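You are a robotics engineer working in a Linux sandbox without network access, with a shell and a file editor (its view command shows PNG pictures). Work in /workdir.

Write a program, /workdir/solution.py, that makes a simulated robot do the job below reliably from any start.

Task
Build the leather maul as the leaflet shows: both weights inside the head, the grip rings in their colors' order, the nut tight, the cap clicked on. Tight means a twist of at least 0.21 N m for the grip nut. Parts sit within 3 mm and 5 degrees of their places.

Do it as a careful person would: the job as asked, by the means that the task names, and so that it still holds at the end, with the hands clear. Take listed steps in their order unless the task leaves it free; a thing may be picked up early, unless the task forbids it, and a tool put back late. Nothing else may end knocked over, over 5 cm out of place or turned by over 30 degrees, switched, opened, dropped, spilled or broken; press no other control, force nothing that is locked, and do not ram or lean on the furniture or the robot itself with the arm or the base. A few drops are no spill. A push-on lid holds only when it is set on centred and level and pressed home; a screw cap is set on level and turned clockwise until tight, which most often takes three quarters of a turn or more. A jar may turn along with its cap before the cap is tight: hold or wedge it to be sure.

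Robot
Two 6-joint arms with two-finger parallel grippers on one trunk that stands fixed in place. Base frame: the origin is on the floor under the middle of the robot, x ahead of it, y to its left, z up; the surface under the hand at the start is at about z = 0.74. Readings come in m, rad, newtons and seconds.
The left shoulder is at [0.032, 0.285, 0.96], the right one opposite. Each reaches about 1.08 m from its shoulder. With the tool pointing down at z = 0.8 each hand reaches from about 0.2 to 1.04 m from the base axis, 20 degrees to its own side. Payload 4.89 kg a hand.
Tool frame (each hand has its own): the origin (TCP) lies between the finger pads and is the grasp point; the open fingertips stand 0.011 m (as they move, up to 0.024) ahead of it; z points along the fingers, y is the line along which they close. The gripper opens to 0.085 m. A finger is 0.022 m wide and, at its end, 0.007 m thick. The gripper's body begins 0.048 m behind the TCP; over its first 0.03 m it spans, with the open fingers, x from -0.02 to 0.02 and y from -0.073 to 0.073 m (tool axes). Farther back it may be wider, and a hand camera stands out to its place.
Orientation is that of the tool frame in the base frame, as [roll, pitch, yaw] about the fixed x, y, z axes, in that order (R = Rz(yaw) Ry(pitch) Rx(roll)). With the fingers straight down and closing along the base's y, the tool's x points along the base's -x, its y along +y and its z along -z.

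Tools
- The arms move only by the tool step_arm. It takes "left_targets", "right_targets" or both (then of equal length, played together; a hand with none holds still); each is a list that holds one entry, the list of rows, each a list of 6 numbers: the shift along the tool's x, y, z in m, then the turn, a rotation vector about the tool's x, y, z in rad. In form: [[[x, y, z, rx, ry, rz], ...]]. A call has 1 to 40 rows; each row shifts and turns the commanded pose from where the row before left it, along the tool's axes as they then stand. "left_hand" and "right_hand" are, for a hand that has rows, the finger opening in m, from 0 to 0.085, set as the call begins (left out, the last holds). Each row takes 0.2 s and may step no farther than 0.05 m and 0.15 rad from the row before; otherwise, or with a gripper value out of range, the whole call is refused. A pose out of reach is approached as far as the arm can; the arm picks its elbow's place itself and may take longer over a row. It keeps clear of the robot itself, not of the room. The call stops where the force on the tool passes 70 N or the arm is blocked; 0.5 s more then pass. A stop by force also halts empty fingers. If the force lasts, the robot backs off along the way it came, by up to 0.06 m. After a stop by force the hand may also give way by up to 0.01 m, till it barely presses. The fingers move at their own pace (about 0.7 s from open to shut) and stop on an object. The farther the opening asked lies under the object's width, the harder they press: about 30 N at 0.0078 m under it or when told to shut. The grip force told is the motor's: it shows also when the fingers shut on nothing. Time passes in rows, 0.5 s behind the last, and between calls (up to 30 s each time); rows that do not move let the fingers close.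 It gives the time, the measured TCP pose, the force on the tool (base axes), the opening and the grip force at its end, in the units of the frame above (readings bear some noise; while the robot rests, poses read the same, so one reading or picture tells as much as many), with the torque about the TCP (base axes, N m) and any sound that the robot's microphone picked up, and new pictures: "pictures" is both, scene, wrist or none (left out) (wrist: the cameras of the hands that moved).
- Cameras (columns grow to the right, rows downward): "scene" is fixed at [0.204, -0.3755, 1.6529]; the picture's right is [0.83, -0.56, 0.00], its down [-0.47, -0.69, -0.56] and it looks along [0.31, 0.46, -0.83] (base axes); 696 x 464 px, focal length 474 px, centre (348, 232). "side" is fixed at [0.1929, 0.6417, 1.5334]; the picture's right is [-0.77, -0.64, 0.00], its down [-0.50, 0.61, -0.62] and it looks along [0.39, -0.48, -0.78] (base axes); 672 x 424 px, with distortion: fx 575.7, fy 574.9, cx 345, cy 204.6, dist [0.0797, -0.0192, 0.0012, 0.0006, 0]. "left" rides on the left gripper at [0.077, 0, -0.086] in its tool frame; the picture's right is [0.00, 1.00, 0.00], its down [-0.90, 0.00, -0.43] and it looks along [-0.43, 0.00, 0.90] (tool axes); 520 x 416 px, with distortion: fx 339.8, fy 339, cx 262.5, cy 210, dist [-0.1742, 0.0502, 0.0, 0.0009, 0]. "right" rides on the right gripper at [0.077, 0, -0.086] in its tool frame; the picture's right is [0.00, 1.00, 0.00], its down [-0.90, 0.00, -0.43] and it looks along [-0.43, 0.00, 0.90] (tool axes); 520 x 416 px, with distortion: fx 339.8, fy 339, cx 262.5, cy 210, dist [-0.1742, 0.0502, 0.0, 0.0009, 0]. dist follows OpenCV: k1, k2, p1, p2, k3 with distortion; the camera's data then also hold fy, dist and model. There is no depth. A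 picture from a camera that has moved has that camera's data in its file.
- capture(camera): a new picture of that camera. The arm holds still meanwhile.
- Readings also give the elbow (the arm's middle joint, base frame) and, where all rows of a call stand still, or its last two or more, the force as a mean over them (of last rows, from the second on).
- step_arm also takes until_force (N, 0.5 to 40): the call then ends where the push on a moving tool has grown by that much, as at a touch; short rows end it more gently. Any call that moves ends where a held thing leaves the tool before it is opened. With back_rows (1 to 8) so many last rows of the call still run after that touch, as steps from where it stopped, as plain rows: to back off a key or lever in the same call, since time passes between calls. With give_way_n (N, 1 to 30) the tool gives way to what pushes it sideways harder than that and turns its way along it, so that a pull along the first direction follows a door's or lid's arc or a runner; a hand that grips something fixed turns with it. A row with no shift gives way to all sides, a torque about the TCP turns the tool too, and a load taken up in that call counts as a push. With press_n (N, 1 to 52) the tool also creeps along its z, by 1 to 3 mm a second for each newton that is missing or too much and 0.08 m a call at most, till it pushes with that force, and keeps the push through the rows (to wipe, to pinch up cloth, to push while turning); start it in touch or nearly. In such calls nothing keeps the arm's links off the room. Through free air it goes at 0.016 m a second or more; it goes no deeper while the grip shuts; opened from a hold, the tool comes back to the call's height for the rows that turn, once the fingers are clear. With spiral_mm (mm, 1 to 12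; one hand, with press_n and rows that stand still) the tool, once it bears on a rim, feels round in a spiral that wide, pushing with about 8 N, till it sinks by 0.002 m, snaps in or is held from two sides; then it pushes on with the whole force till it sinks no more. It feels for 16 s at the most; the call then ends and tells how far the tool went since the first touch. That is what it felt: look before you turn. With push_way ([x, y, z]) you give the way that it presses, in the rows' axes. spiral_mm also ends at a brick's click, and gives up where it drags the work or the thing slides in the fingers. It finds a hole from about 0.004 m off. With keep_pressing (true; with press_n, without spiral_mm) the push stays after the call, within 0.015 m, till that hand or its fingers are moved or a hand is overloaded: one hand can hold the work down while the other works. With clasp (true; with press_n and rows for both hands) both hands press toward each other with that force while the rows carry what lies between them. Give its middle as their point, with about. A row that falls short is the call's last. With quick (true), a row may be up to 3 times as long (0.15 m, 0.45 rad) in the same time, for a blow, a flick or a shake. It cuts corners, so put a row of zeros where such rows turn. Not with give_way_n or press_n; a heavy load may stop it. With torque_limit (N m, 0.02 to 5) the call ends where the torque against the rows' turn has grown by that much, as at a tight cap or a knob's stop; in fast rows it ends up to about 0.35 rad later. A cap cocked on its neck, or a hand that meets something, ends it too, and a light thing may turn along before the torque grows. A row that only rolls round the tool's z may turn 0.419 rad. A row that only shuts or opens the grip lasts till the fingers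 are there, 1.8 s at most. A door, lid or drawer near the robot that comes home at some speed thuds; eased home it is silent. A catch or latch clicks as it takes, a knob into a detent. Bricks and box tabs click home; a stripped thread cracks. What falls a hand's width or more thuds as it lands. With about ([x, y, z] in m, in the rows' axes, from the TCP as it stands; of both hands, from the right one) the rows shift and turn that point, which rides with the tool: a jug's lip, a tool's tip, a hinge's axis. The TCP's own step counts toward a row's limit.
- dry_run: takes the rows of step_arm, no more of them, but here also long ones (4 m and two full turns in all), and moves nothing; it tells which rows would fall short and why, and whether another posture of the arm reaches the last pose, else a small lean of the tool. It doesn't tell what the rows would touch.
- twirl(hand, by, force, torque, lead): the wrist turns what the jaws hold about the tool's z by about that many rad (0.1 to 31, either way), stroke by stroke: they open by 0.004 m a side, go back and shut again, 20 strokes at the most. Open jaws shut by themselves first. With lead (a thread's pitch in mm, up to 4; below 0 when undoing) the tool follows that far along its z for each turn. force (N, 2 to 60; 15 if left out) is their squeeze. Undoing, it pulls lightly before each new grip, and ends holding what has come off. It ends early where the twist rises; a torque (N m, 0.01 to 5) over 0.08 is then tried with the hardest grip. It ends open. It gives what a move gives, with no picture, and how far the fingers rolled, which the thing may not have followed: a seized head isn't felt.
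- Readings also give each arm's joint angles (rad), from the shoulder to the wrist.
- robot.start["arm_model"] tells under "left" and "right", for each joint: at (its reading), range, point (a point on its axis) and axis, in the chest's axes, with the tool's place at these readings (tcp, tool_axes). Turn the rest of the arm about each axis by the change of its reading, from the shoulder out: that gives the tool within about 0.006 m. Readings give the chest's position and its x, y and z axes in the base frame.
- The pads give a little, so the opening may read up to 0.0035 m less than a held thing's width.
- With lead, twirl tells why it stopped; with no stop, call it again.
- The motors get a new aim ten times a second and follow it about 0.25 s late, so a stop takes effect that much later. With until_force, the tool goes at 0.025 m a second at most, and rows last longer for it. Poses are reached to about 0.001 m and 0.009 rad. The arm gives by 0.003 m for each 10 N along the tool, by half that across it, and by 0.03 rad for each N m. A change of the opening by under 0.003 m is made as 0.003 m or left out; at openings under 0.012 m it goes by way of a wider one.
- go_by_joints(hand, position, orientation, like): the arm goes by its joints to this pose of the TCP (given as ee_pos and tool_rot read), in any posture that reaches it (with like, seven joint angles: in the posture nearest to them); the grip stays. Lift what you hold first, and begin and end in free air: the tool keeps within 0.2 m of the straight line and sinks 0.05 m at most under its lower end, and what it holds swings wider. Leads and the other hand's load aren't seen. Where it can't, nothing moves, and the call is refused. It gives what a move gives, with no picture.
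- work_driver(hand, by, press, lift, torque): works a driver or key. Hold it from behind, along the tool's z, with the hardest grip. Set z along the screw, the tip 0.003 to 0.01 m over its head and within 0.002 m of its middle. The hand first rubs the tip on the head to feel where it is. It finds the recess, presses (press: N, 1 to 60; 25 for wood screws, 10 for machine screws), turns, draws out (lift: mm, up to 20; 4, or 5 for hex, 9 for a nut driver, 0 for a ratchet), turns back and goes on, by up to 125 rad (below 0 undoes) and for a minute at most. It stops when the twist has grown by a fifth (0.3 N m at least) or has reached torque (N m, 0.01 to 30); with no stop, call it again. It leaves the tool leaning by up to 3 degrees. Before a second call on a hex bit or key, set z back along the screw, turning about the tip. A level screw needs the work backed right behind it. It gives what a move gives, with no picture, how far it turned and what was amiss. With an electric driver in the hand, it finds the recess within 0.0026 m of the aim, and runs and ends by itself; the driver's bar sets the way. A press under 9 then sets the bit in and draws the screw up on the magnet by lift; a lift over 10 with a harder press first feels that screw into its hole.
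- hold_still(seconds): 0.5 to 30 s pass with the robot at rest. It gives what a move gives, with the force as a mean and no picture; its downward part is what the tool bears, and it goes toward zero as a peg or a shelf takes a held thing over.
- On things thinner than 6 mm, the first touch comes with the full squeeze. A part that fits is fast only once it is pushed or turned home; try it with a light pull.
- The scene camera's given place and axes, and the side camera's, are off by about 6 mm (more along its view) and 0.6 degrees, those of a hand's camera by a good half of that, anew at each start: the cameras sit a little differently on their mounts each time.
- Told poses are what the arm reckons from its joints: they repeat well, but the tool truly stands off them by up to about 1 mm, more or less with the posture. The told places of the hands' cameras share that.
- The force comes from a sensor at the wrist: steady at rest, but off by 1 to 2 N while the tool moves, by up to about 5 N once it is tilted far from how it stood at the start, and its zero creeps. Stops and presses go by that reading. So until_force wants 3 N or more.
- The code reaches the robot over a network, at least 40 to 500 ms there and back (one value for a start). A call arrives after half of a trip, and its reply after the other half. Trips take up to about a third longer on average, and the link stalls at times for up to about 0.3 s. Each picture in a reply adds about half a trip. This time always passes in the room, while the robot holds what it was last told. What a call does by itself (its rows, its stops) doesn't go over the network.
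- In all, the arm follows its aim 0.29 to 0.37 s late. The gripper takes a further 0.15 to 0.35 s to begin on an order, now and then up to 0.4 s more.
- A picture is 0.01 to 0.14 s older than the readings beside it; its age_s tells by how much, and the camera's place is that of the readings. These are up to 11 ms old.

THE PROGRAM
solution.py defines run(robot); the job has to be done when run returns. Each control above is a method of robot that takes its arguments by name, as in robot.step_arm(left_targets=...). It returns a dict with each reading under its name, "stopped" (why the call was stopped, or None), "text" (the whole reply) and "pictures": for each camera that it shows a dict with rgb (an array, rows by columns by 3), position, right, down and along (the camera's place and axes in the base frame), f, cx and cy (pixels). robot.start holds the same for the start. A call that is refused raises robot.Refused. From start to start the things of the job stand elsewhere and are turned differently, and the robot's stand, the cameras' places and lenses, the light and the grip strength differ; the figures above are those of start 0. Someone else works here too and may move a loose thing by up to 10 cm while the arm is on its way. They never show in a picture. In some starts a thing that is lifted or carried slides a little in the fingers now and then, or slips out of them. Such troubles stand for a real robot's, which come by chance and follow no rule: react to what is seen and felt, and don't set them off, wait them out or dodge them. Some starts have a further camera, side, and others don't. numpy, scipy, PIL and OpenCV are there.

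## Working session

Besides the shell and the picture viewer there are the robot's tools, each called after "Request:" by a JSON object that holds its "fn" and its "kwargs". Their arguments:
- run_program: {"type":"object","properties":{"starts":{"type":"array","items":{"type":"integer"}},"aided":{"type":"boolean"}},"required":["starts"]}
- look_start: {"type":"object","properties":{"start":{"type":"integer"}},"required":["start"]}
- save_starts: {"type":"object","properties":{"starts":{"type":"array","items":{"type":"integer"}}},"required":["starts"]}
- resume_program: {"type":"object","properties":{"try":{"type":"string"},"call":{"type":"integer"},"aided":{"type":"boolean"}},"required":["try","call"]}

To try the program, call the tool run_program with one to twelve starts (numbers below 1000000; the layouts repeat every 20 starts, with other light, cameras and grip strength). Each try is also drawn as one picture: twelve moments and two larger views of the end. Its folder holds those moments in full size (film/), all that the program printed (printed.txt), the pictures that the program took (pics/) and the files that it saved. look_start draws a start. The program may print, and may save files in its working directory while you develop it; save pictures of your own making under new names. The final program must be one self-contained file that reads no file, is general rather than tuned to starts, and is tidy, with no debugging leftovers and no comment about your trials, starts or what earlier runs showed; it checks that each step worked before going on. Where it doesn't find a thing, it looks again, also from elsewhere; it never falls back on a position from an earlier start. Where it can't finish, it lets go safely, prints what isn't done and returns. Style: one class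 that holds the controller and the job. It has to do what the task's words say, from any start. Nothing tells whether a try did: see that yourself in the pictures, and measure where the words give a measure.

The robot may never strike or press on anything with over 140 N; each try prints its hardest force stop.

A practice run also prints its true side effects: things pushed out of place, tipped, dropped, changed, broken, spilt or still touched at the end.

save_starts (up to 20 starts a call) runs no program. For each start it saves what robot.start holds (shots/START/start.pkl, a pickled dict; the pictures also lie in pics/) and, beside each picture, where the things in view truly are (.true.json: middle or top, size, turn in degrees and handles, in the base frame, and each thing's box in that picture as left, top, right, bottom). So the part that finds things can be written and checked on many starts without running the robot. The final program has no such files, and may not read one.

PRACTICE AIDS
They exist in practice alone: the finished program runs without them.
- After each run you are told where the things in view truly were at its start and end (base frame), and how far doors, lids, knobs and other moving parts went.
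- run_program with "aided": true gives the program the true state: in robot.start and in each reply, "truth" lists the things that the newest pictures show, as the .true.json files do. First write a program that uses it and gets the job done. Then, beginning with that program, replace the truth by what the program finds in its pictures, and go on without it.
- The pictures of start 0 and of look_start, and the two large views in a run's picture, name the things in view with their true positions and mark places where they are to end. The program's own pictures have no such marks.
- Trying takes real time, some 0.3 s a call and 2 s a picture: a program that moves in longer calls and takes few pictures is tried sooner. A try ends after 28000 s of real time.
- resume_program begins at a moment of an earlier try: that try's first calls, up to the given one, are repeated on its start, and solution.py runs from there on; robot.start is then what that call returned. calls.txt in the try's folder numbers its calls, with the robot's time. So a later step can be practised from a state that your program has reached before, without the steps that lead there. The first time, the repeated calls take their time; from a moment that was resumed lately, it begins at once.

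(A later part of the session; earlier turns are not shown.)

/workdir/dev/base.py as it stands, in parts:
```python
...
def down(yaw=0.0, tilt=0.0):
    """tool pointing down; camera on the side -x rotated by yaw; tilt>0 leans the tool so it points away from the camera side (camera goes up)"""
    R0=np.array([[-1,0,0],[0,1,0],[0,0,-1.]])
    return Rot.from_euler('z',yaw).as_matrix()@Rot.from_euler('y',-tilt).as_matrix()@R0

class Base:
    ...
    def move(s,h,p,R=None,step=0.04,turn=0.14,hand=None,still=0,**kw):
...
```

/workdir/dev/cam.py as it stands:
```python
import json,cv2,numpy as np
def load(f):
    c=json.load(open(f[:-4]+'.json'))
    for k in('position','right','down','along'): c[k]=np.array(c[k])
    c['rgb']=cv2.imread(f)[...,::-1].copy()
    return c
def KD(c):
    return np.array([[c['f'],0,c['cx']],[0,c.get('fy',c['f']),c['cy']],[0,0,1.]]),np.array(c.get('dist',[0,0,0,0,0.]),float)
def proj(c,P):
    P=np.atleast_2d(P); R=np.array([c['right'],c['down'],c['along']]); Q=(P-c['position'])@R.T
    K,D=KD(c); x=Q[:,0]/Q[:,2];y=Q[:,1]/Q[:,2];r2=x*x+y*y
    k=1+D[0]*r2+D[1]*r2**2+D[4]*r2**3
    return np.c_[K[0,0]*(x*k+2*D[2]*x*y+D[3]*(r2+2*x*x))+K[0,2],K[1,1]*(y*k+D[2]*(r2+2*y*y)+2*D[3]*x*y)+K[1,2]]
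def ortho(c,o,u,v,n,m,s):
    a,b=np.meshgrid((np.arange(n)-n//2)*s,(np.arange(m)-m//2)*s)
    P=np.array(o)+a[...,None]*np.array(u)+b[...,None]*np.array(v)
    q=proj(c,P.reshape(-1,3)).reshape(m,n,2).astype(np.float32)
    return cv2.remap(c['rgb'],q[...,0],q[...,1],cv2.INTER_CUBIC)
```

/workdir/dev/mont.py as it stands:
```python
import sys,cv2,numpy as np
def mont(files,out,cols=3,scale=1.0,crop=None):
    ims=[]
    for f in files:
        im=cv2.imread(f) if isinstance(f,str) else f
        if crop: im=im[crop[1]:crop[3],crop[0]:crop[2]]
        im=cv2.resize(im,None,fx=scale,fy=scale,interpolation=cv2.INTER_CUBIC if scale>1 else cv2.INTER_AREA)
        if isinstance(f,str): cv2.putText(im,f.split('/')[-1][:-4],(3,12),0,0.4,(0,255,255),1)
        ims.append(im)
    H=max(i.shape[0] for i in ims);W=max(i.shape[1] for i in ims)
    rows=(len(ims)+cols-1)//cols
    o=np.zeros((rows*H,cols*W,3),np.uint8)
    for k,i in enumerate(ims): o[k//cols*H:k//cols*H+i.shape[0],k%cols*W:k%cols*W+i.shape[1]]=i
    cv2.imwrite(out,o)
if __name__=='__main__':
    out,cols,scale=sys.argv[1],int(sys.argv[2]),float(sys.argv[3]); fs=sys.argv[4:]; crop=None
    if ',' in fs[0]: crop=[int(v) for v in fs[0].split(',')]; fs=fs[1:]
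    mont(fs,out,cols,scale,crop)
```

View /workdir/tmp/b.png

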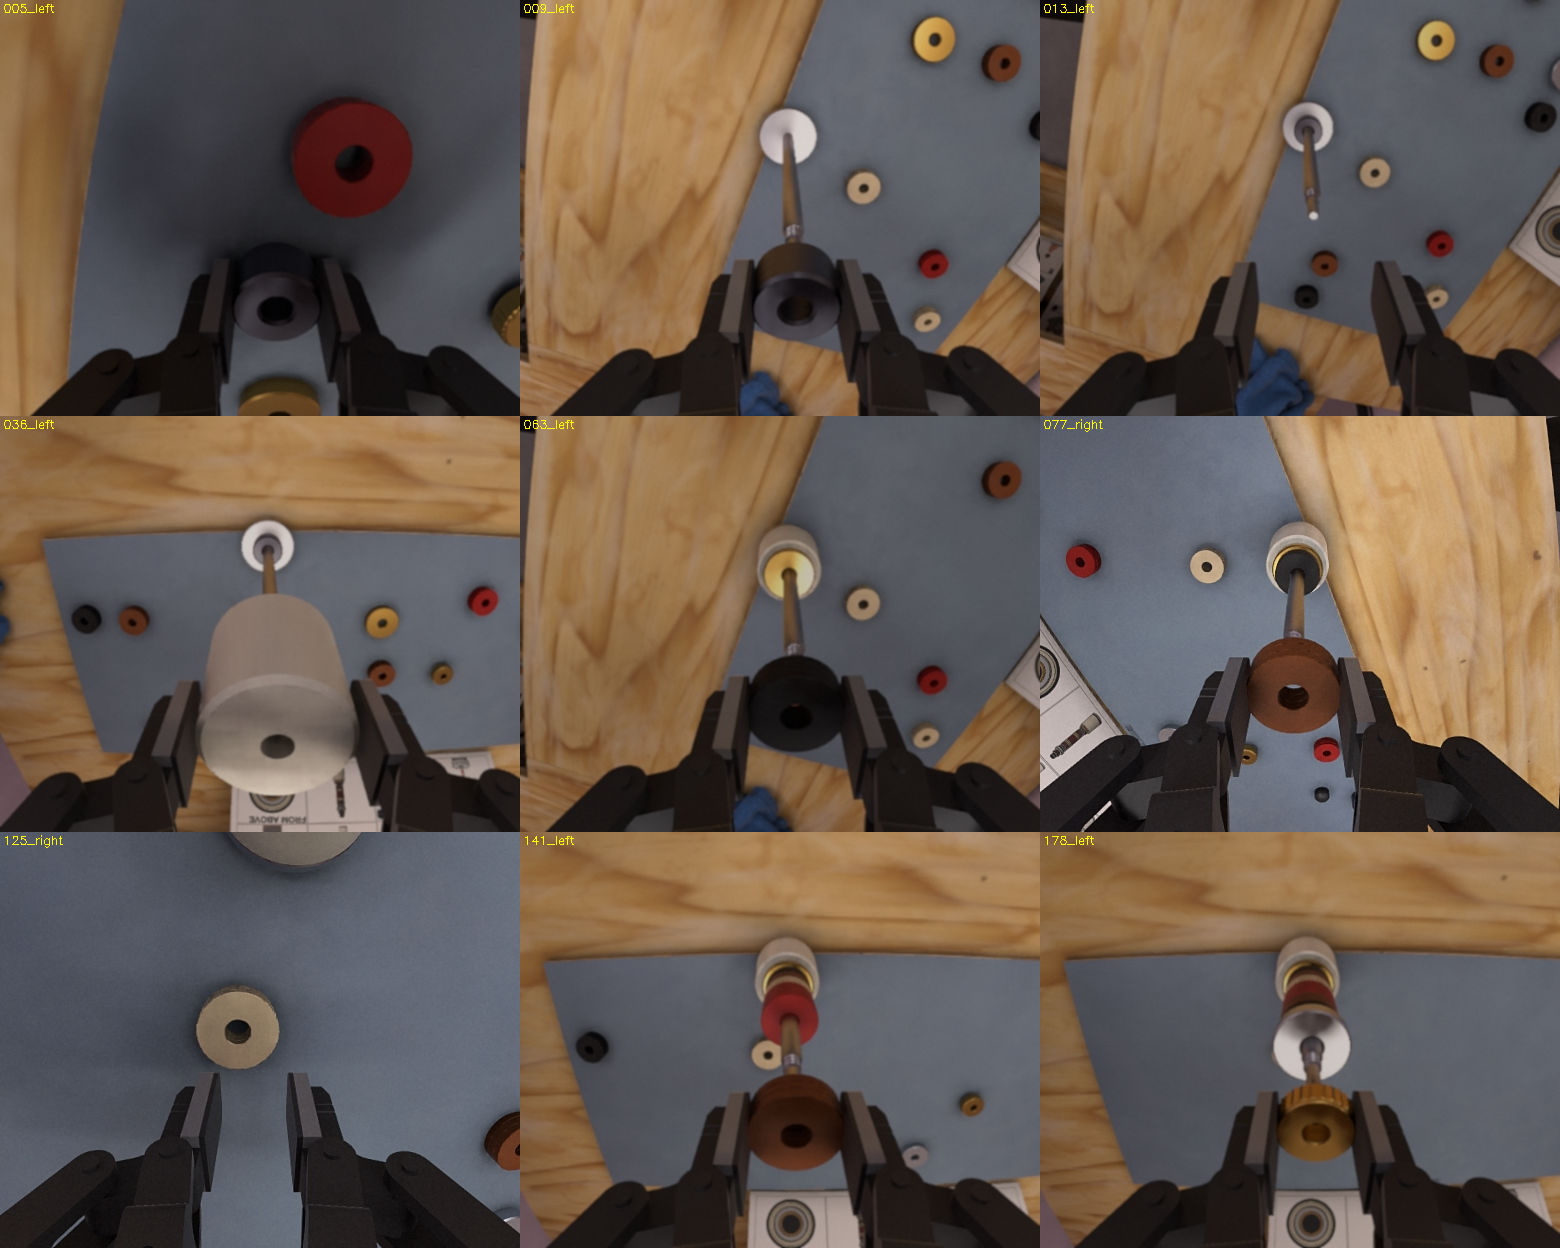

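```bash
cd /workdir; cat > dev/e3.py <<'E'
def run(robot):
    b=Base(robot)
    b.move('left',[0.6,0.2,1.05],down(0))
    b.move('right',[0.6,-0.3,1.22],down(np.pi/2,np.radians(64.5)))
    b.move('right',[0.6,-0.08,1.22],down(np.pi/2,np.radians(64.5)),pictures='wrist')
    b.move('left',[0.6,0.2,1.05],down(0),hand=0.03,still=4)
    robot.capture(camera='right')
    b.move('left',[0.6,0.2,1.05],down(np.pi/2))
    robot.capture(camera='right')
    b.move('left',[0.6,0.2,1.05],down(np.pi/2),hand=0.085,still=4)
    robot.capture(camera='right')
    b.move('left',[0.6,0.2,1.05],down(0))
    b.move('left',[0.6,0.2,1.05],down(-np.pi/2),hand=0.05)
    robot.capture(camera='right')
    b.move('left',[0.6,0.2,1.05],down(0))
    for op in (0.085,0.07,0.056,0.045,0.034,0.022,0.01):
        b.move('left',[0.7,0.33,0.85],down(0))
        b.move('left',[0.7,0.33,0.80],down(0),hand=op,still=3,pictures='wrist')
        b.move('left',[0.7,0.33,0.755],down(0),step=0.002,until_force=4)
        b.move('left',b.cmd['left'][0],down(0),still=3)
    b.move('left',[0.7,0.33,0.9],down(0))
E
cat dev/base.py dev/e3.py > solution.py
```

```text
(no output)
```

Request:
{"fn": "run_program", "kwargs": {"starts": [0], "aided": true}}

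```text
start 0: the program ran to its end; ended at 90 s after 42 calls; force stops 0; side effects: none; picture: runs/004_start0/film.png
truly, at the start (base frame, m): maul core middle [0.495, -0.071, 0.863], turned -81.0 degrees; maul weight middle [0.554, 0.135, 0.762], turned -6.0 degrees; maul weight middle [0.539, 0.306, 0.762], turned -35.0 degrees; maul head middle [0.542, 0.423, 0.782], turned 48.0 degrees; brass collar middle [0.585, 0.063, 0.757], turned 27.0 degrees; black grip ring middle [0.741, 0.043, 0.759], turned -74.0 degrees; brown grip ring middle [0.58, -0.229, 0.759], turned -127.0 degrees; cream grip ring middle [0.751, -0.228, 0.759], turned -105.0 degrees; red grip ring middle [0.557, 0.187, 0.759], turned 98.0 degrees; red grip ring middle [0.71, -0.149, 0.759], turned 24.0 degrees; cream grip ring middle [0.585, -0.091, 0.759], turned -90.0 degrees; brown grip ring middle [0.657, 0.073, 0.759], turned -118.0 degrees; black grip ring middle [0.578, -0.29, 0.759], turned -71.0 degrees; pommel disc middle [0.742, 0.098, 0.757], turned 88.0 degrees; grip nut middle [0.659, 0.156, 0.759], turned 160.0 degrees; end cap middle [0.594, 0.274, 0.76], turned -128.0 degrees
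truly, at the end (base frame, m): maul core middle [0.495, -0.071, 0.863], turned -81.0 degrees; maul weight middle [0.554, 0.135, 0.762], turned -6.0 degrees; maul weight middle [0.539, 0.306, 0.762], turned -35.0 degrees; maul head middle [0.542, 0.423, 0.782], turned 48.0 degrees; brass collar middle [0.585, 0.063, 0.757], turned 27.0 degrees; black grip ring middle [0.741, 0.043, 0.759], turned -74.0 degrees; brown grip ring middle [0.58, -0.229, 0.759], turned -127.0 degrees; cream grip ring middle [0.751, -0.228, 0.759], turned -105.0 degrees; red grip ring middle [0.557, 0.187, 0.759], turned 98.0 degrees; red grip ring middle [0.71, -0.149, 0.759], turned 24.0 degrees; cream grip ring middle [0.585, -0.091, 0.759], turned -90.0 degrees; brown grip ring middle [0.657, 0.073, 0.759], turned -118.0 degrees; black grip ring middle [0.578, -0.29, 0.759], turned -71.0 degrees; pommel disc middle [0.742, 0.098, 0.757], turned 88.0 degrees; grip nut middle [0.659, 0.156, 0.759], turned 160.0 degrees; end cap middle [0.594, 0.274, 0.76], turned -128.0 degrees
-0.3 -0.1  0.1] [-0.09 -0.11  0.09] F [-0.3, -0.2, 0.4] open 0.0454 0.1 stop None t 58.6
left -> [0.7   0.33  0.755] err [-0.2 -0.3 18.7] [-0.03 -0.    0.09] F [-0.3, -0.4, 1.0] open 0.0454 0.1 stop stopped in row 16 (left hand): the force on the tool changed by as much as was asked; the commanded pose now lies on the row's line, as far along as the tool got t 62.4
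left -> [0.6998 0.3297 0.7737] err [0. 0. 0.] [-0.09 -0.    0.09] F [-0.2, -0.4, 0.5] open 0.0454 0.1 stop None t 63.9
left -> [0.7  0.33 0.85] err [-0.1  0.6 -0.6] [-0.09 -0.11  0.09] F [-0.4, -0.2, 0.3] open 0.0454 0.1 stop None t 65.0
left -> [0.7  0.33 0.8 ] err [ 0.1  0.5 -0.1] [-0.09 -0.11  0.09] F [-0.5, -0.5, 0.9] open 0.0346 0.0 stop None t 66.8
left -> [0.7   0.33  0.755] err [-0.1  0.7 20. ] [-0.03 -0.    0.09] F [-0.4, -0.5, 1.1] open 0.0346 0.1 stop stopped in row 15 (left hand): the force on the tool changed by as much as was asked; the commanded pose now lies on the row's line, as far along as the tool got t 70.4
left -> [0.6999 0.3307 0.775 ] err [0. 0. 0.] [-0.09 -0.11  0.09] F [-0.6, -0.2, 1.1] open 0.0346 0.0 stop None t 72.0
left -> [0.7  0.33 0.85] err [-0.1 -0.2 -0.5] [0.21 0.11 0.09] F [-0.3, -0.3, 0.1] open 0.0346 0.0 stop None t 73.1
left -> [0.7  0.33 0.8 ] err [ 0.3 -0.2  0. ] [0.21 0.   0.09] F [0.0, -0.3, 0.6] open 0.0223 0.1 stop None t 74.8
left -> [0.7   0.33  0.755] err [ 0.  0. 21.] [0.21 0.11 0.09] F [-0.4, -0.2, 1.3] open 0.0223 0.0 stop stopped in row 14 (left hand): the force on the tool changed by as much as was asked; the commanded pose now lies on the row's line, as far along as the tool got t 78.4
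left -> [0.7   0.33  0.776] err [ 0.1 -0.1  0. ] [0.21 0.11 0.09] F [-0.2, -0.2, 0.9] open 0.0223 0.1 stop None t 79.9
left -> [0.7  0.33 0.85] err [ 0.   0.1 -0.2] [-0.03 -0.    0.09] F [-0.3, -0.3, -0.2] open 0.0223 0.1 stop None t 81.1
left -> [0.7  0.33 0.8 ] err [ 0.2  0.  -0.2] [-0.09 -0.    0.09] F [-0.7, 0.0, 0.5] open 0.0104 0.2 stop None t 82.8
left -> [0.7   0.33  0.755] err [-0.4  0.  21.6] [-0.09 -0.    0.09] F [-0.1, -0.1, 1.3] open 0.0104 0.1 stop stopped in row 15 (left hand): the force on the tool changed by as much as was asked; the commanded pose now lies on the row's line, as far along as the tool got t 86.5
left -> [0.6996 0.33   0.7766] err [0. 0. 0.] [-0.09 -0.    0.09] F [-0.2, 0.0, 0.9] open 0.0104 0.1 stop None t 88.0
left -> [0.7  0.33 0.9 ] err [ 0.3 -0.4 -0.5] [-0.09 -0.    0.09] F [-0.3, -0.3, 0.0] open 0.0104 0.0 stop None t 89.6
```

```bash
cd /workdir; grep "stopped" runs/004_start0/printed.txt | cut -c1-120; ls runs/004_start0/pics | grep png | tr '\n' ' '; cat > tmp/m.py <<'E'
import sys,glob; sys.path.insert(0,'dev')
from cam import *; from mont import mont
fs=sorted(glob.glob('runs/004_start0/pics/*_right.png'))[1:]
ims=[]
for f in fs[:4]:
    im=ortho(load(f),[0.6,0.2,1.05+0.14],[1,0,0],[0,0,-1],640,700,0.0005)
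    im=(255*(im[...,::-1]/255.)**0.55).astype(np.uint8).copy()
    for k in range(-14,16,2):
        cv2.line(im,(320+k*20,0),(320+k*20,700),(0,160,0) if k else (0,0,255),1); cv2.putText(im,str(k*10),(322+k*20,695),0,0.35,(0,255,255),1)
    for k in range(-2,32,2):
        cv2.line(im,(0,630-k*20),(640,630-k*20),(0,160,0) if k else (0,0,255),1); cv2.putText(im,str(k*10),(2,628-k*20),0,0.35,(0,255,255),1)
    ims.append(im)
mont(ims[1:3],'tmp/a.png',2,1.2)
E
python3 tmp/m.py
```

```text
left -> [0.7   0.33  0.755] err [0.4 0.1 7.9] [-0.03 -0.    0.09] F [-0.2, -0.1, 1.2] open 0.0853 0.1 stop stopped in ro
left -> [0.7   0.33  0.755] err [ 0.1  0.3 13.2] [-0.03 -0.    0.09] F [0.0, -0.3, 1.1] open 0.0706 0.9 stop stopped in 
left -> [0.7   0.33  0.755] err [ 0.2 -0.4 16.6] [-0.03  0.   -0.44] F [-0.6, 0.1, 1.4] open 0.0565 0.2 stop stopped in 
left -> [0.7   0.33  0.755] err [-0.2 -0.3 18.7] [-0.03 -0.    0.09] F [-0.3, -0.4, 1.0] open 0.0454 0.1 stop stopped in
left -> [0.7   0.33  0.755] err [-0.1  0.7 20. ] [-0.03 -0.    0.09] F [-0.4, -0.5, 1.1] open 0.0346 0.1 stop stopped in
left -> [0.7   0.33  0.755] err [ 0.  0. 21.] [0.21 0.11 0.09] F [-0.4, -0.2, 1.3] open 0.0223 0.0 stop stopped in row 1
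left -> [0.7   0.33  0.755] err [-0.4  0.  21.6] [-0.09 -0.    0.09] F [-0.1, -0.1, 1.3] open 0.0104 0.1 stop stopped in
000_left.png 000_right.png 000_scene.png 000_side.png 004_right.png 007_right.png 009_right.png 012_right.png 016_right.png 020_left.png 025_left.png 030_left.png 035_left.png 040_left.png 045_left.png 050_left.png 
```

View /workdir/tmp/a.png

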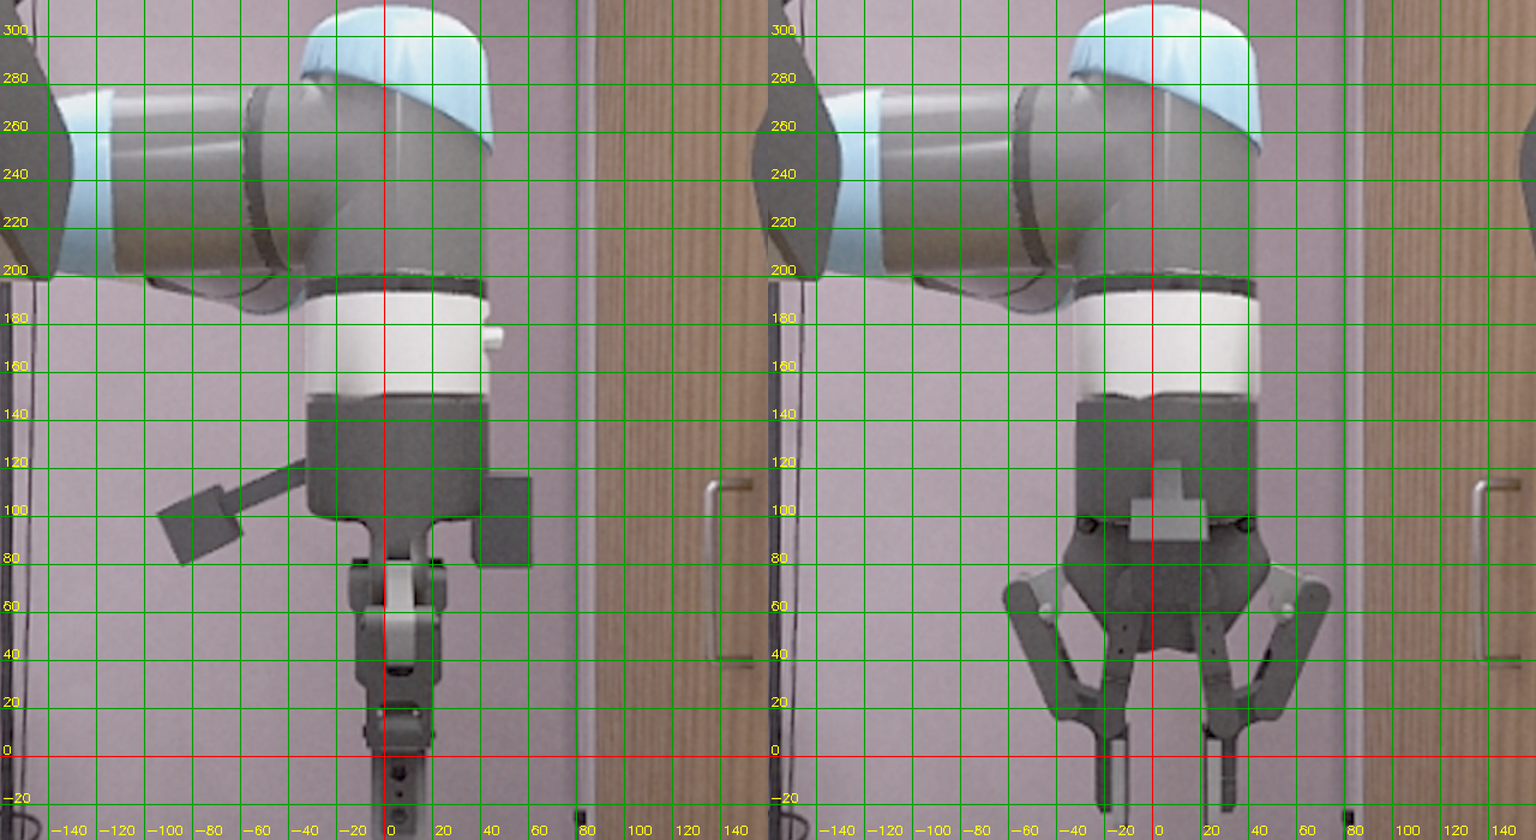

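```bash
cd /workdir; cat > dev/e4.py <<'E'
def run(robot):
    b=Base(robot)
    t=np.radians(-15)
    b.move('right',[0.52,-0.45,1.08],down(0))
    for p,y in (([0.66,0.28,1.05],0),([0.68,0.12,1.05],-80),([0.66,0.2,1.05],0),([0.68,0.30,1.05],80)):
        b.move('left',p,down(np.radians(y),t),**({} if p[1]==0.2 else dict(pictures='wrist')))
    b.move('left',[0.52,0.45,1.08],down(0))
    for p,y in (([0.66,-0.28,1.05],0),([0.68,-0.12,1.05],80),([0.66,-0.2,1.05],0),([0.68,-0.30,1.05],-80)):
        b.move('right',p,down(np.radians(y),t),**({} if p[1]==-0.2 else dict(pictures='wrist')))
E
cat dev/base.py dev/e4.py > solution.py; python3 - <<'E'
import re
s=open('/workdir/tmp/m.py').read().replace("fs[:4]","fs[:5]").replace("ims[1:3]","[ims[3],ims[4]]").replace("2,1.2","2,0.8")
exec(s)
E
```

```text
(no output)
```

View /workdir/tmp/a.png

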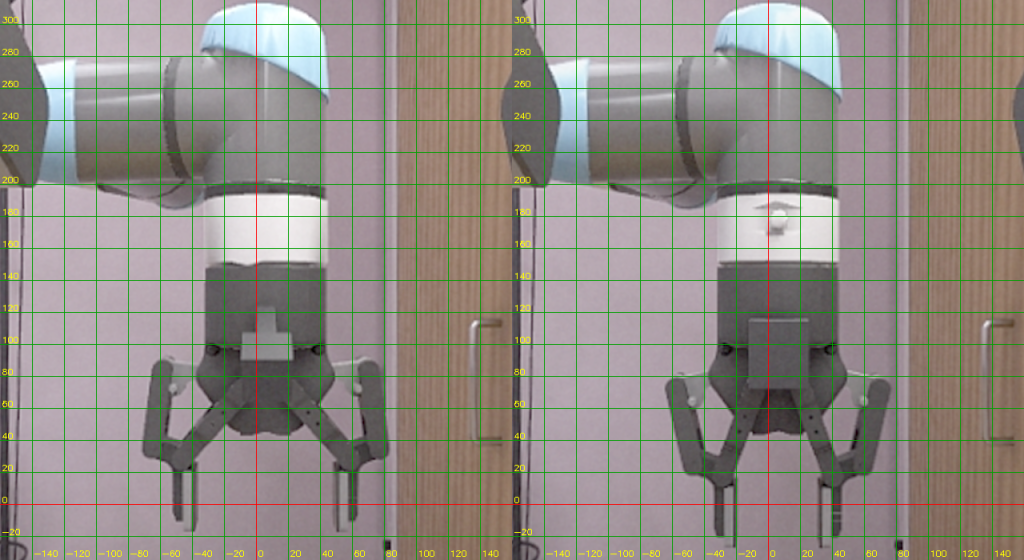

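Request:
{"fn": "run_program", "kwargs": {"starts": [4,7,14,10]}}

```text
start 4: the program ran to its end; ended at 27 s after 10 calls; force stops 0; side effects: none; picture: runs/005_start4/film.png
truly, at the start (base frame, m): maul core middle [0.632, -0.011, 0.863], turned 26.0 degrees; maul weight middle [0.625, 0.067, 0.762], turned 55.0 degrees; maul weight middle [0.586, 0.249, 0.762], turned 28.0 degrees; maul head middle [0.653, 0.352, 0.782], turned -104.0 degrees; brass collar middle [0.727, 0.253, 0.757], turned -56.0 degrees; black grip ring middle [0.714, 0.093, 0.759], turned 143.0 degrees; brown grip ring middle [0.523, -0.224, 0.755], turned -17.0 degrees; cream grip ring middle [0.717, -0.334, 0.759], turned -8.0 degrees; red grip ring middle [0.563, -0.098, 0.759], turned 16.0 degrees; red grip ring middle [0.725, -0.228, 0.759], turned 96.0 degrees; cream grip ring middle [0.555, -0.153, 0.759], turned -76.0 degrees; brown grip ring middle [0.762, -0.053, 0.759], turned -52.0 degrees; black grip ring middle [0.585, -0.34, 0.759], turned 51.0 degrees; pommel disc middle [0.712, 0.015, 0.757], turned -32.0 degrees; grip nut middle [0.791, 0.138, 0.759], turned 81.0 degrees; end cap middle [0.828, 0.016, 0.76], turned -65.0 degrees
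truly, at the end (base frame, m): maul core middle [0.632, -0.011, 0.863], turned 26.0 degrees; maul weight middle [0.625, 0.067, 0.762], turned 55.0 degrees; maul weight middle [0.586, 0.249, 0.762], turned 28.0 degrees; maul head middle [0.653, 0.352, 0.782], turned -104.0 degrees; brass collar middle [0.727, 0.253, 0.757], turned -56.0 degrees; black grip ring middle [0.714, 0.093, 0.759], turned 143.0 degrees; brown grip ring middle [0.523, -0.224, 0.755], turned -17.0 degrees; cream grip ring middle [0.717, -0.334, 0.759], turned -8.0 degrees; red grip ring middle [0.563, -0.098, 0.759], turned 16.0 degrees; red grip ring middle [0.725, -0.228, 0.759], turned 96.0 degrees; cream grip ring middle [0.555, -0.153, 0.759], turned -76.0 degrees; brown grip ring middle [0.762, -0.053, 0.759], turned -52.0 degrees; black grip ring middle [0.585, -0.34, 0.759], turned 51.0 degrees; pommel disc middle [0.712, 0.015, 0.757], turned -32.0 degrees; grip nut middle [0.791, 0.138, 0.759], turned 81.0 degrees; end cap middle [0.828, 0.016, 0.76], turned -65.0 degrees
right -> [ 0.52 -0.45  1.08] err [-0.4 -0.9 -0.4] [0.32 0.   0.02] F [-0.2, 0.5, 0.3] open 0.0852 0.1 stop None t 1.7
left -> [0.66 0.28 1.05] err [ 0.  -0.1 -0.2] [-0.03  0.01  0.04] F [-0.3, -0.1, 0.6] open 0.0852 0.0 stop None t 3.4
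left -> [0.68 0.12 1.05] err [ 0.2  0.4 -0.7] [-0.16  0.29  0.18] F [-0.3, 0.3, 0.7] open 0.0852 0.0 stop None t 6.2
left -> [0.66 0.2  1.05] err [ 0.  -0.6 -0.1] [0.02 0.13 0.43] F [-0.2, -0.4, -0.1] open 0.0852 0.0 stop None t 8.9
left -> [0.68 0.3  1.05] err [-0.4 -0.3 -0.2] [-0.09  0.22 -0.03] F [0.4, 0.2, -0.2] open 0.0852 0.0 stop None t 11.6
left -> [0.52 0.45 1.08] err [-0.4 -0.7  0. ] [-0.21  0.   -0.09] F [-0.7, 0.2, 0.4] open 0.0852 0.1 stop None t 14.6
right -> [ 0.66 -0.28  1.05] err [-0.6 -1.4  0.1] [0.09 0.01 0.07] F [-0.8, 1.1, -0.1] open 0.0852 0.0 stop None t 17.3
right -> [ 0.68 -0.12  1.05] err [ 0.5 -1.  -0.5] [ 0.02  0.2  -0.26] F [-1.1, -0.1, 0.4] open 0.0852 0.1 stop None t 20.9
right -> [ 0.66 -0.2   1.05] err [-0.2 -0.2 -0.3] [-0.09  0.01 -0.18] F [-0.4, 1.6, -0.3] open 0.0852 0.0 stop None t 23.8
right -> [ 0.68 -0.3   1.05] err [-0.5 -0.7 -0.3] [-0.15  0.23 -0.07] F [0.0, 1.2, 0.3] open 0.0852 0.0 stop None t 26.5

start 7: the program ran to its end; ended at 27 s after 10 calls; force stops 0; side effects: none; picture: runs/005_start7/film.png
truly, at the start (base frame, m): maul core middle [0.44, -0.143, 0.756], turned -102.0 degrees; maul weight middle [0.656, 0.102, 0.762], turned -136.0 degrees; maul weight middle [0.642, 0.216, 0.762], turned -90.0 degrees; maul head middle [0.726, 0.355, 0.782], turned 97.0 degrees; brass collar middle [0.756, -0.026, 0.757], turned -88.0 degrees; black grip ring middle [0.816, 0.148, 0.759], turned -149.0 degrees; brown grip ring middle [0.644, -0.262, 0.759], turned 123.0 degrees; cream grip ring middle [0.789, -0.376, 0.759], turned -127.0 degrees; red grip ring middle [0.597, 0.121, 0.759], turned -79.0 degrees; red grip ring middle [0.814, -0.284, 0.759], turned 17.0 degrees; cream grip ring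 middle [0.68, -0.056, 0.759], turned -158.0 degrees; brown grip ring middle [0.866, -0.172, 0.759], turned -47.0 degrees; black grip ring middle [0.698, -0.401, 0.759], turned 151.0 degrees; pommel disc middle [0.722, 0.051, 0.757], turned -156.0 degrees; grip nut middle [0.738, 0.199, 0.759], turned -138.0 degrees; end cap middle [0.812, -0.12, 0.76], turned 129.0 degrees
truly, at the end (base frame, m): maul core middle [0.44, -0.143, 0.756], turned -102.0 degrees; maul weight middle [0.656, 0.102, 0.762], turned -136.0 degrees; maul weight middle [0.642, 0.216, 0.762], turned -90.0 degrees; maul head middle [0.726, 0.355, 0.782], turned 97.0 degrees; brass collar middle [0.756, -0.026, 0.757], turned -88.0 degrees; black grip ring middle [0.816, 0.148, 0.759], turned -149.0 degrees; brown grip ring middle [0.644, -0.262, 0.759], turned 123.0 degrees; cream grip ring middle [0.789, -0.376, 0.759], turned -127.0 degrees; red grip ring middle [0.597, 0.121, 0.759], turned -79.0 degrees; red grip ring middle [0.814, -0.284, 0.759], turned 17.0 degrees; cream grip ring middle [0.68, -0.056, 0.759], turned -158.0 degrees; brown grip ring middle [0.866, -0.172, 0.759], turned -47.0 degrees; black grip ring middle [0.698, -0.401, 0.759], turned 151.0 degrees; pommel disc middle [0.722, 0.051, 0.757], turned -156.0 degrees; grip nut middle [0.738, 0.199, 0.759], turned -138.0 degrees; end cap middle [0.812, -0.12, 0.76], turned 129.0 degrees
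right -> [ 0.52 -0.45  1.08] err [-0.4  0.   0.3] [-0.03 -0.    0.09] F [0.1, -0.1, -0.4] open 0.0851 0.1 stop None t 1.4
left -> [0.66 0.28 1.05] err [ 0.4 -0.3  0.4] [-0.03  0.18 -0.08] F [0.1, -0.5, -0.5] open 0.0851 0.1 stop None t 3.7
left -> [0.68 0.12 1.05] err [-0.1 -0.4  0.2] [ 0.31 -0.04 -0.04] F [0.3, 0.0, 0.2] open 0.0851 0.0 stop None t 6.5
left -> [0.66 0.2  1.05] err [ 0.1 -0.6  0. ] [ 0.09 -0.1   0.07] F [0.3, -0.1, 0.3] open 0.0851 0.1 stop None t 9.2
left -> [0.68 0.3  1.05] err [ 0.5 -0.8  0.1] [0.34 0.03 0.11] F [-0.6, 0.4, -0.8] open 0.0851 0.1 stop None t 11.9
left -> [0.52 0.45 1.08] err [ 1.  -0.6  0.5] [ 0.03  0.11 -0.09] F [0.9, 0.2, 0.1] open 0.0851 0.1 stop None t 14.9
right -> [ 0.66 -0.28  1.05] err [-0.5 -1.3  0.8] [ 0.09 -0.1   0.07] F [-0.5, -0.4, -0.1] open 0.0851 0.1 stop None t 17.7
right -> [ 0.68 -0.12  1.05] err [ 0.3 -1.4  0.8] [-0.06  0.04  0.07] F [-1.2, -1.0, -0.4] open 0.0851 0.1 stop None t 20.5
right -> [ 0.66 -0.2   1.05] err [ 0.5 -0.6  0.2] [0.2  0.13 0.15] F [-0.7, 0.0, -0.5] open 0.0851 0.1 stop None t 24.2
right -> [ 0.68 -0.3   1.05] err [ 0.  -0.3 -0.4] [-0.02  0.2  -0.25] F [0.1, 0.2, -0.3] open 0.0851 0.0 stop None t 26.9

start 14: the program ran to its end; ended at 29 s after 10 calls; force stops 0; side effects: none; picture: runs/005_start14/film.png
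truly, at the start (base frame, m): maul core middle [0.56, 0.024, 0.863], turned -54.0 degrees; maul weight middle [0.604, 0.095, 0.762], turned 79.0 degrees; maul weight middle [0.503, 0.212, 0.754], turned 93.0 degrees; maul head middle [0.557, 0.298, 0.782], turned -173.0 degrees; brass collar middle [0.764, 0.125, 0.757], turned 117.0 degrees; black grip ring middle [0.691, 0.063, 0.759], turned -40.0 degrees; brown grip ring middle [0.626, -0.332, 0.759], turned -90.0 degrees; cream grip ring middle [0.764, -0.239, 0.759], turned 154.0 degrees; red grip ring middle [0.624, 0.159, 0.759], turned 39.0 degrees; red grip ring middle [0.744, -0.392, 0.759], turned -78.0 degrees; cream grip ring middle [0.606, -0.184, 0.759], turned -11.0 degrees; brown grip ring middle [0.758, -0.172, 0.759], turned -11.0 degrees; black grip ring middle [0.641, -0.413, 0.759], turned -59.0 degrees; pommel disc middle [0.814, 0.188, 0.757], turned 5.0 degrees; grip nut middle [0.705, 0.002, 0.759], turned -6.0 degrees; end cap middle [0.753, -0.047, 0.76], turned 89.0 degrees
truly, at the end (base frame, m): maul core middle [0.56, 0.024, 0.863], turned -54.0 degrees; maul weight middle [0.604, 0.095, 0.762], turned 79.0 degrees; maul weight middle [0.503, 0.212, 0.754], turned 93.0 degrees; maul head middle [0.557, 0.298, 0.782], turned -173.0 degrees; brass collar middle [0.764, 0.125, 0.757], turned 117.0 degrees; black grip ring middle [0.691, 0.063, 0.759], turned -40.0 degrees; brown grip ring middle [0.626, -0.332, 0.759], turned -90.0 degrees; cream grip ring middle [0.764, -0.239, 0.759], turned 154.0 degrees; red grip ring middle [0.624, 0.159, 0.759], turned 39.0 degrees; red grip ring middle [0.744, -0.392, 0.759], turned -78.0 degrees; cream grip ring middle [0.606, -0.184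, 0.759], turned -11.0 degrees; brown grip ring middle [0.758, -0.172, 0.759], turned -11.0 degrees; black grip ring middle [0.641, -0.413, 0.759], turned -59.0 degrees; pommel disc middle [0.814, 0.188, 0.757], turned 5.0 degrees; grip nut middle [0.705, 0.002, 0.759], turned -6.0 degrees; end cap middle [0.753, -0.047, 0.76], turned 89.0 degrees
right -> [ 0.52 -0.45  1.08] err [0.2 0.  0.5] [ 0.09 -0.   -0.02] F [0.1, 0.2, 0.2] open 0.0851 0.0 stop None t 1.2
left -> [0.66 0.28 1.05] err [-0.4  0.2 -0.1] [-0.09  0.13  0.06] F [-0.1, 1.2, 0.5] open 0.0851 0.0 stop None t 3.3
left -> [0.68 0.12 1.05] err [ 0.4  0.  -0.1] [-0.02  0.2   0.03] F [0.1, 0.0, -1.0] open 0.0851 0.1 stop None t 6.3
left -> [0.66 0.2  1.05] err [-0.3  0.   0.1] [-0.09  0.01  0.11] F [0.2, 0.4, 0.8] open 0.0851 0.0 stop None t 9.2
left -> [0.68 0.3  1.05] err [0.  0.1 0.4] [-0.05 -0.19  0.07] F [0.3, 1.2, 1.2] open 0.0851 0.1 stop None t 12.1
left -> [0.52 0.45 1.08] err [-0.5 -0.5 -0.5] [-0.21 -0.    0.09] F [0.0, 0.4, -0.1] open 0.0851 0.2 stop None t 15.4
right -> [ 0.66 -0.28  1.05] err [-0.1 -0.9  0.5] [-0.03 -0.22 -0.01] F [-0.5, -0.4, 0.4] open 0.0851 0.0 stop None t 18.3
right -> [ 0.68 -0.12  1.05] err [ 0.1 -1.1  0.5] [0.02 0.2  0.08] F [1.2, -0.9, 1.3] open 0.0851 0.0 stop None t 21.5
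right -> [ 0.66 -0.2   1.05] err [0.5 0.4 0.3] [0.2  0.13 0.04] F [-0.4, -0.2, 0.1] open 0.0851 0.0 stop None t 25.4
right -> [ 0.68 -0.3   1.05] err [-0.2  0.3  0.2] [0.24 0.36 0.18] F [-1.4, -0.1, 0.1] open 0.0851 0.0 stop None t 28.3

start 10: the program ran to its end; ended at 25 s after 10 calls; force stops 0; side effects: none; picture: runs/005_start10/film.png
truly, at the start (base frame, m): maul core middle [0.489, 0.178, 0.863], turned 166.0 degrees; maul weight middle [0.554, -0.027, 0.762], turned 11.0 degrees; maul weight middle [0.492, 0.244, 0.762], turned -8.0 degrees; maul head middle [0.602, 0.299, 0.782], turned 25.0 degrees; brass collar middle [0.734, 0.081, 0.757], turned -55.0 degrees; black grip ring middle [0.767, -0.063, 0.759], turned 76.0 degrees; brown grip ring middle [0.528, -0.275, 0.759], turned 76.0 degrees; cream grip ring middle [0.693, -0.26, 0.759], turned -78.0 degrees; red grip ring middle [0.585, -0.075, 0.759], turned -90.0 degrees; red grip ring middle [0.755, -0.219, 0.759], turned 63.0 degrees; cream grip ring middle [0.543, -0.141, 0.759], turned 18.0 degrees; brown grip ring middle [0.663, -0.168, 0.759], turned 14.0 degrees; black grip ring middle [0.535, -0.215, 0.759], turned 5.0 degrees; pommel disc middle [0.6, 0.173, 0.757], turned 74.0 degrees; grip nut middle [0.671, 0.097, 0.759], turned -173.0 degrees; end cap middle [0.739, 0.009, 0.76], turned -151.0 degrees
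truly, at the end (base frame, m): maul core middle [0.489, 0.178, 0.863], turned 166.0 degrees; maul weight middle [0.554, -0.027, 0.762], turned 11.0 degrees; maul weight middle [0.492, 0.244, 0.762], turned -8.0 degrees; maul head middle [0.602, 0.299, 0.782], turned 25.0 degrees; brass collar middle [0.734, 0.081, 0.757], turned -55.0 degrees; black grip ring middle [0.767, -0.063, 0.759], turned 76.0 degrees; brown grip ring middle [0.528, -0.275, 0.759], turned 76.0 degrees; cream grip ring middle [0.693, -0.26, 0.759], turned -78.0 degrees; red grip ring middle [0.585, -0.075, 0.759], turned -90.0 degrees; red grip ring middle [0.755, -0.219, 0.759], turned 63.0 degrees; cream grip ring middle [0.543, -0.141, 0.759], turned 18.0 degrees; brown grip ring middle [0.663, -0.168, 0.759], turned 14.0 degrees; black grip ring middle [0.535, -0.215, 0.759], turned 5.0 degrees; pommel disc middle [0.6, 0.173, 0.757], turned 74.0 degrees; grip nut middle [0.671, 0.097, 0.759], turned -173.0 degrees; end cap middle [0.739, 0.009, 0.76], turned -151.0 degrees
right -> [ 0.52 -0.45  1.08] err [-0.4 -0.1 -0.2] [ 0.09 -0.11  0.03] F [0.7, 0.7, -0.2] open 0.0852 0.0 stop None t 2.1
left -> [0.66 0.28 1.05] err [-0.5 -0.3  0.6] [ 0.09  0.01 -0.  ] F [0.3, 0.2, -0.2] open 0.0852 0.0 stop None t 3.8
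left -> [0.68 0.12 1.05] err [-0.2 -0.3  0.1] [ 0.02 -0.02 -0.2 ] F [-0.2, 0.6, 0.9] open 0.0852 0.1 stop None t 6.6
left -> [0.66 0.2  1.05] err [-0.4 -0.5 -0.1] [ 0.09  0.07 -0.06] F [0.0, 0.1, -0.1] open 0.0852 0.0 stop None t 9.3
left -> [0.68 0.3  1.05] err [ 0.2 -0.7 -0.4] [-0.07  0.33  0.05] F [0.0, -0.5, -0.9] open 0.0852 0.1 stop None t 12.0
left -> [0.52 0.45 1.08] err [ 0.3 -0.5  0.7] [-0.09  0.   -0.03] F [0.4, -0.2, -0.1] open 0.0852 0.1 stop None t 15.1
right -> [ 0.66 -0.28  1.05] err [-0.6  0.3  0.2] [-0.2   0.01  0.03] F [-0.1, 0.4, -0.8] open 0.0852 0.1 stop None t 17.1
right -> [ 0.68 -0.12  1.05] err [-0.3 -0.5  0. ] [-0.2  -0.05  0.04] F [0.5, -0.3, -0.2] open 0.0852 0.1 stop None t 19.9
right -> [ 0.66 -0.2   1.05] err [-0.9  0.3 -0.3] [-0.2   0.01 -0.27] F [0.1, 0.7, -0.8] open 0.0852 0.1 stop None t 22.6
right -> [ 0.68 -0.3   1.05] err [-0.2  0.1 -0.7] [-0.1  -0.05 -0.08] F [0.2, 1.2, -0.7] open 0.0852 0.0 stop None t 25.3
```

```bash
cd /workdir; python3 dev/mont.py tmp/b.png 3 1 $(ls runs/005_start7/pics/*.png | grep -v 000_) $(ls runs/005_start14/pics/*left.png | grep -v 000_)
```

```text
(no output)
```

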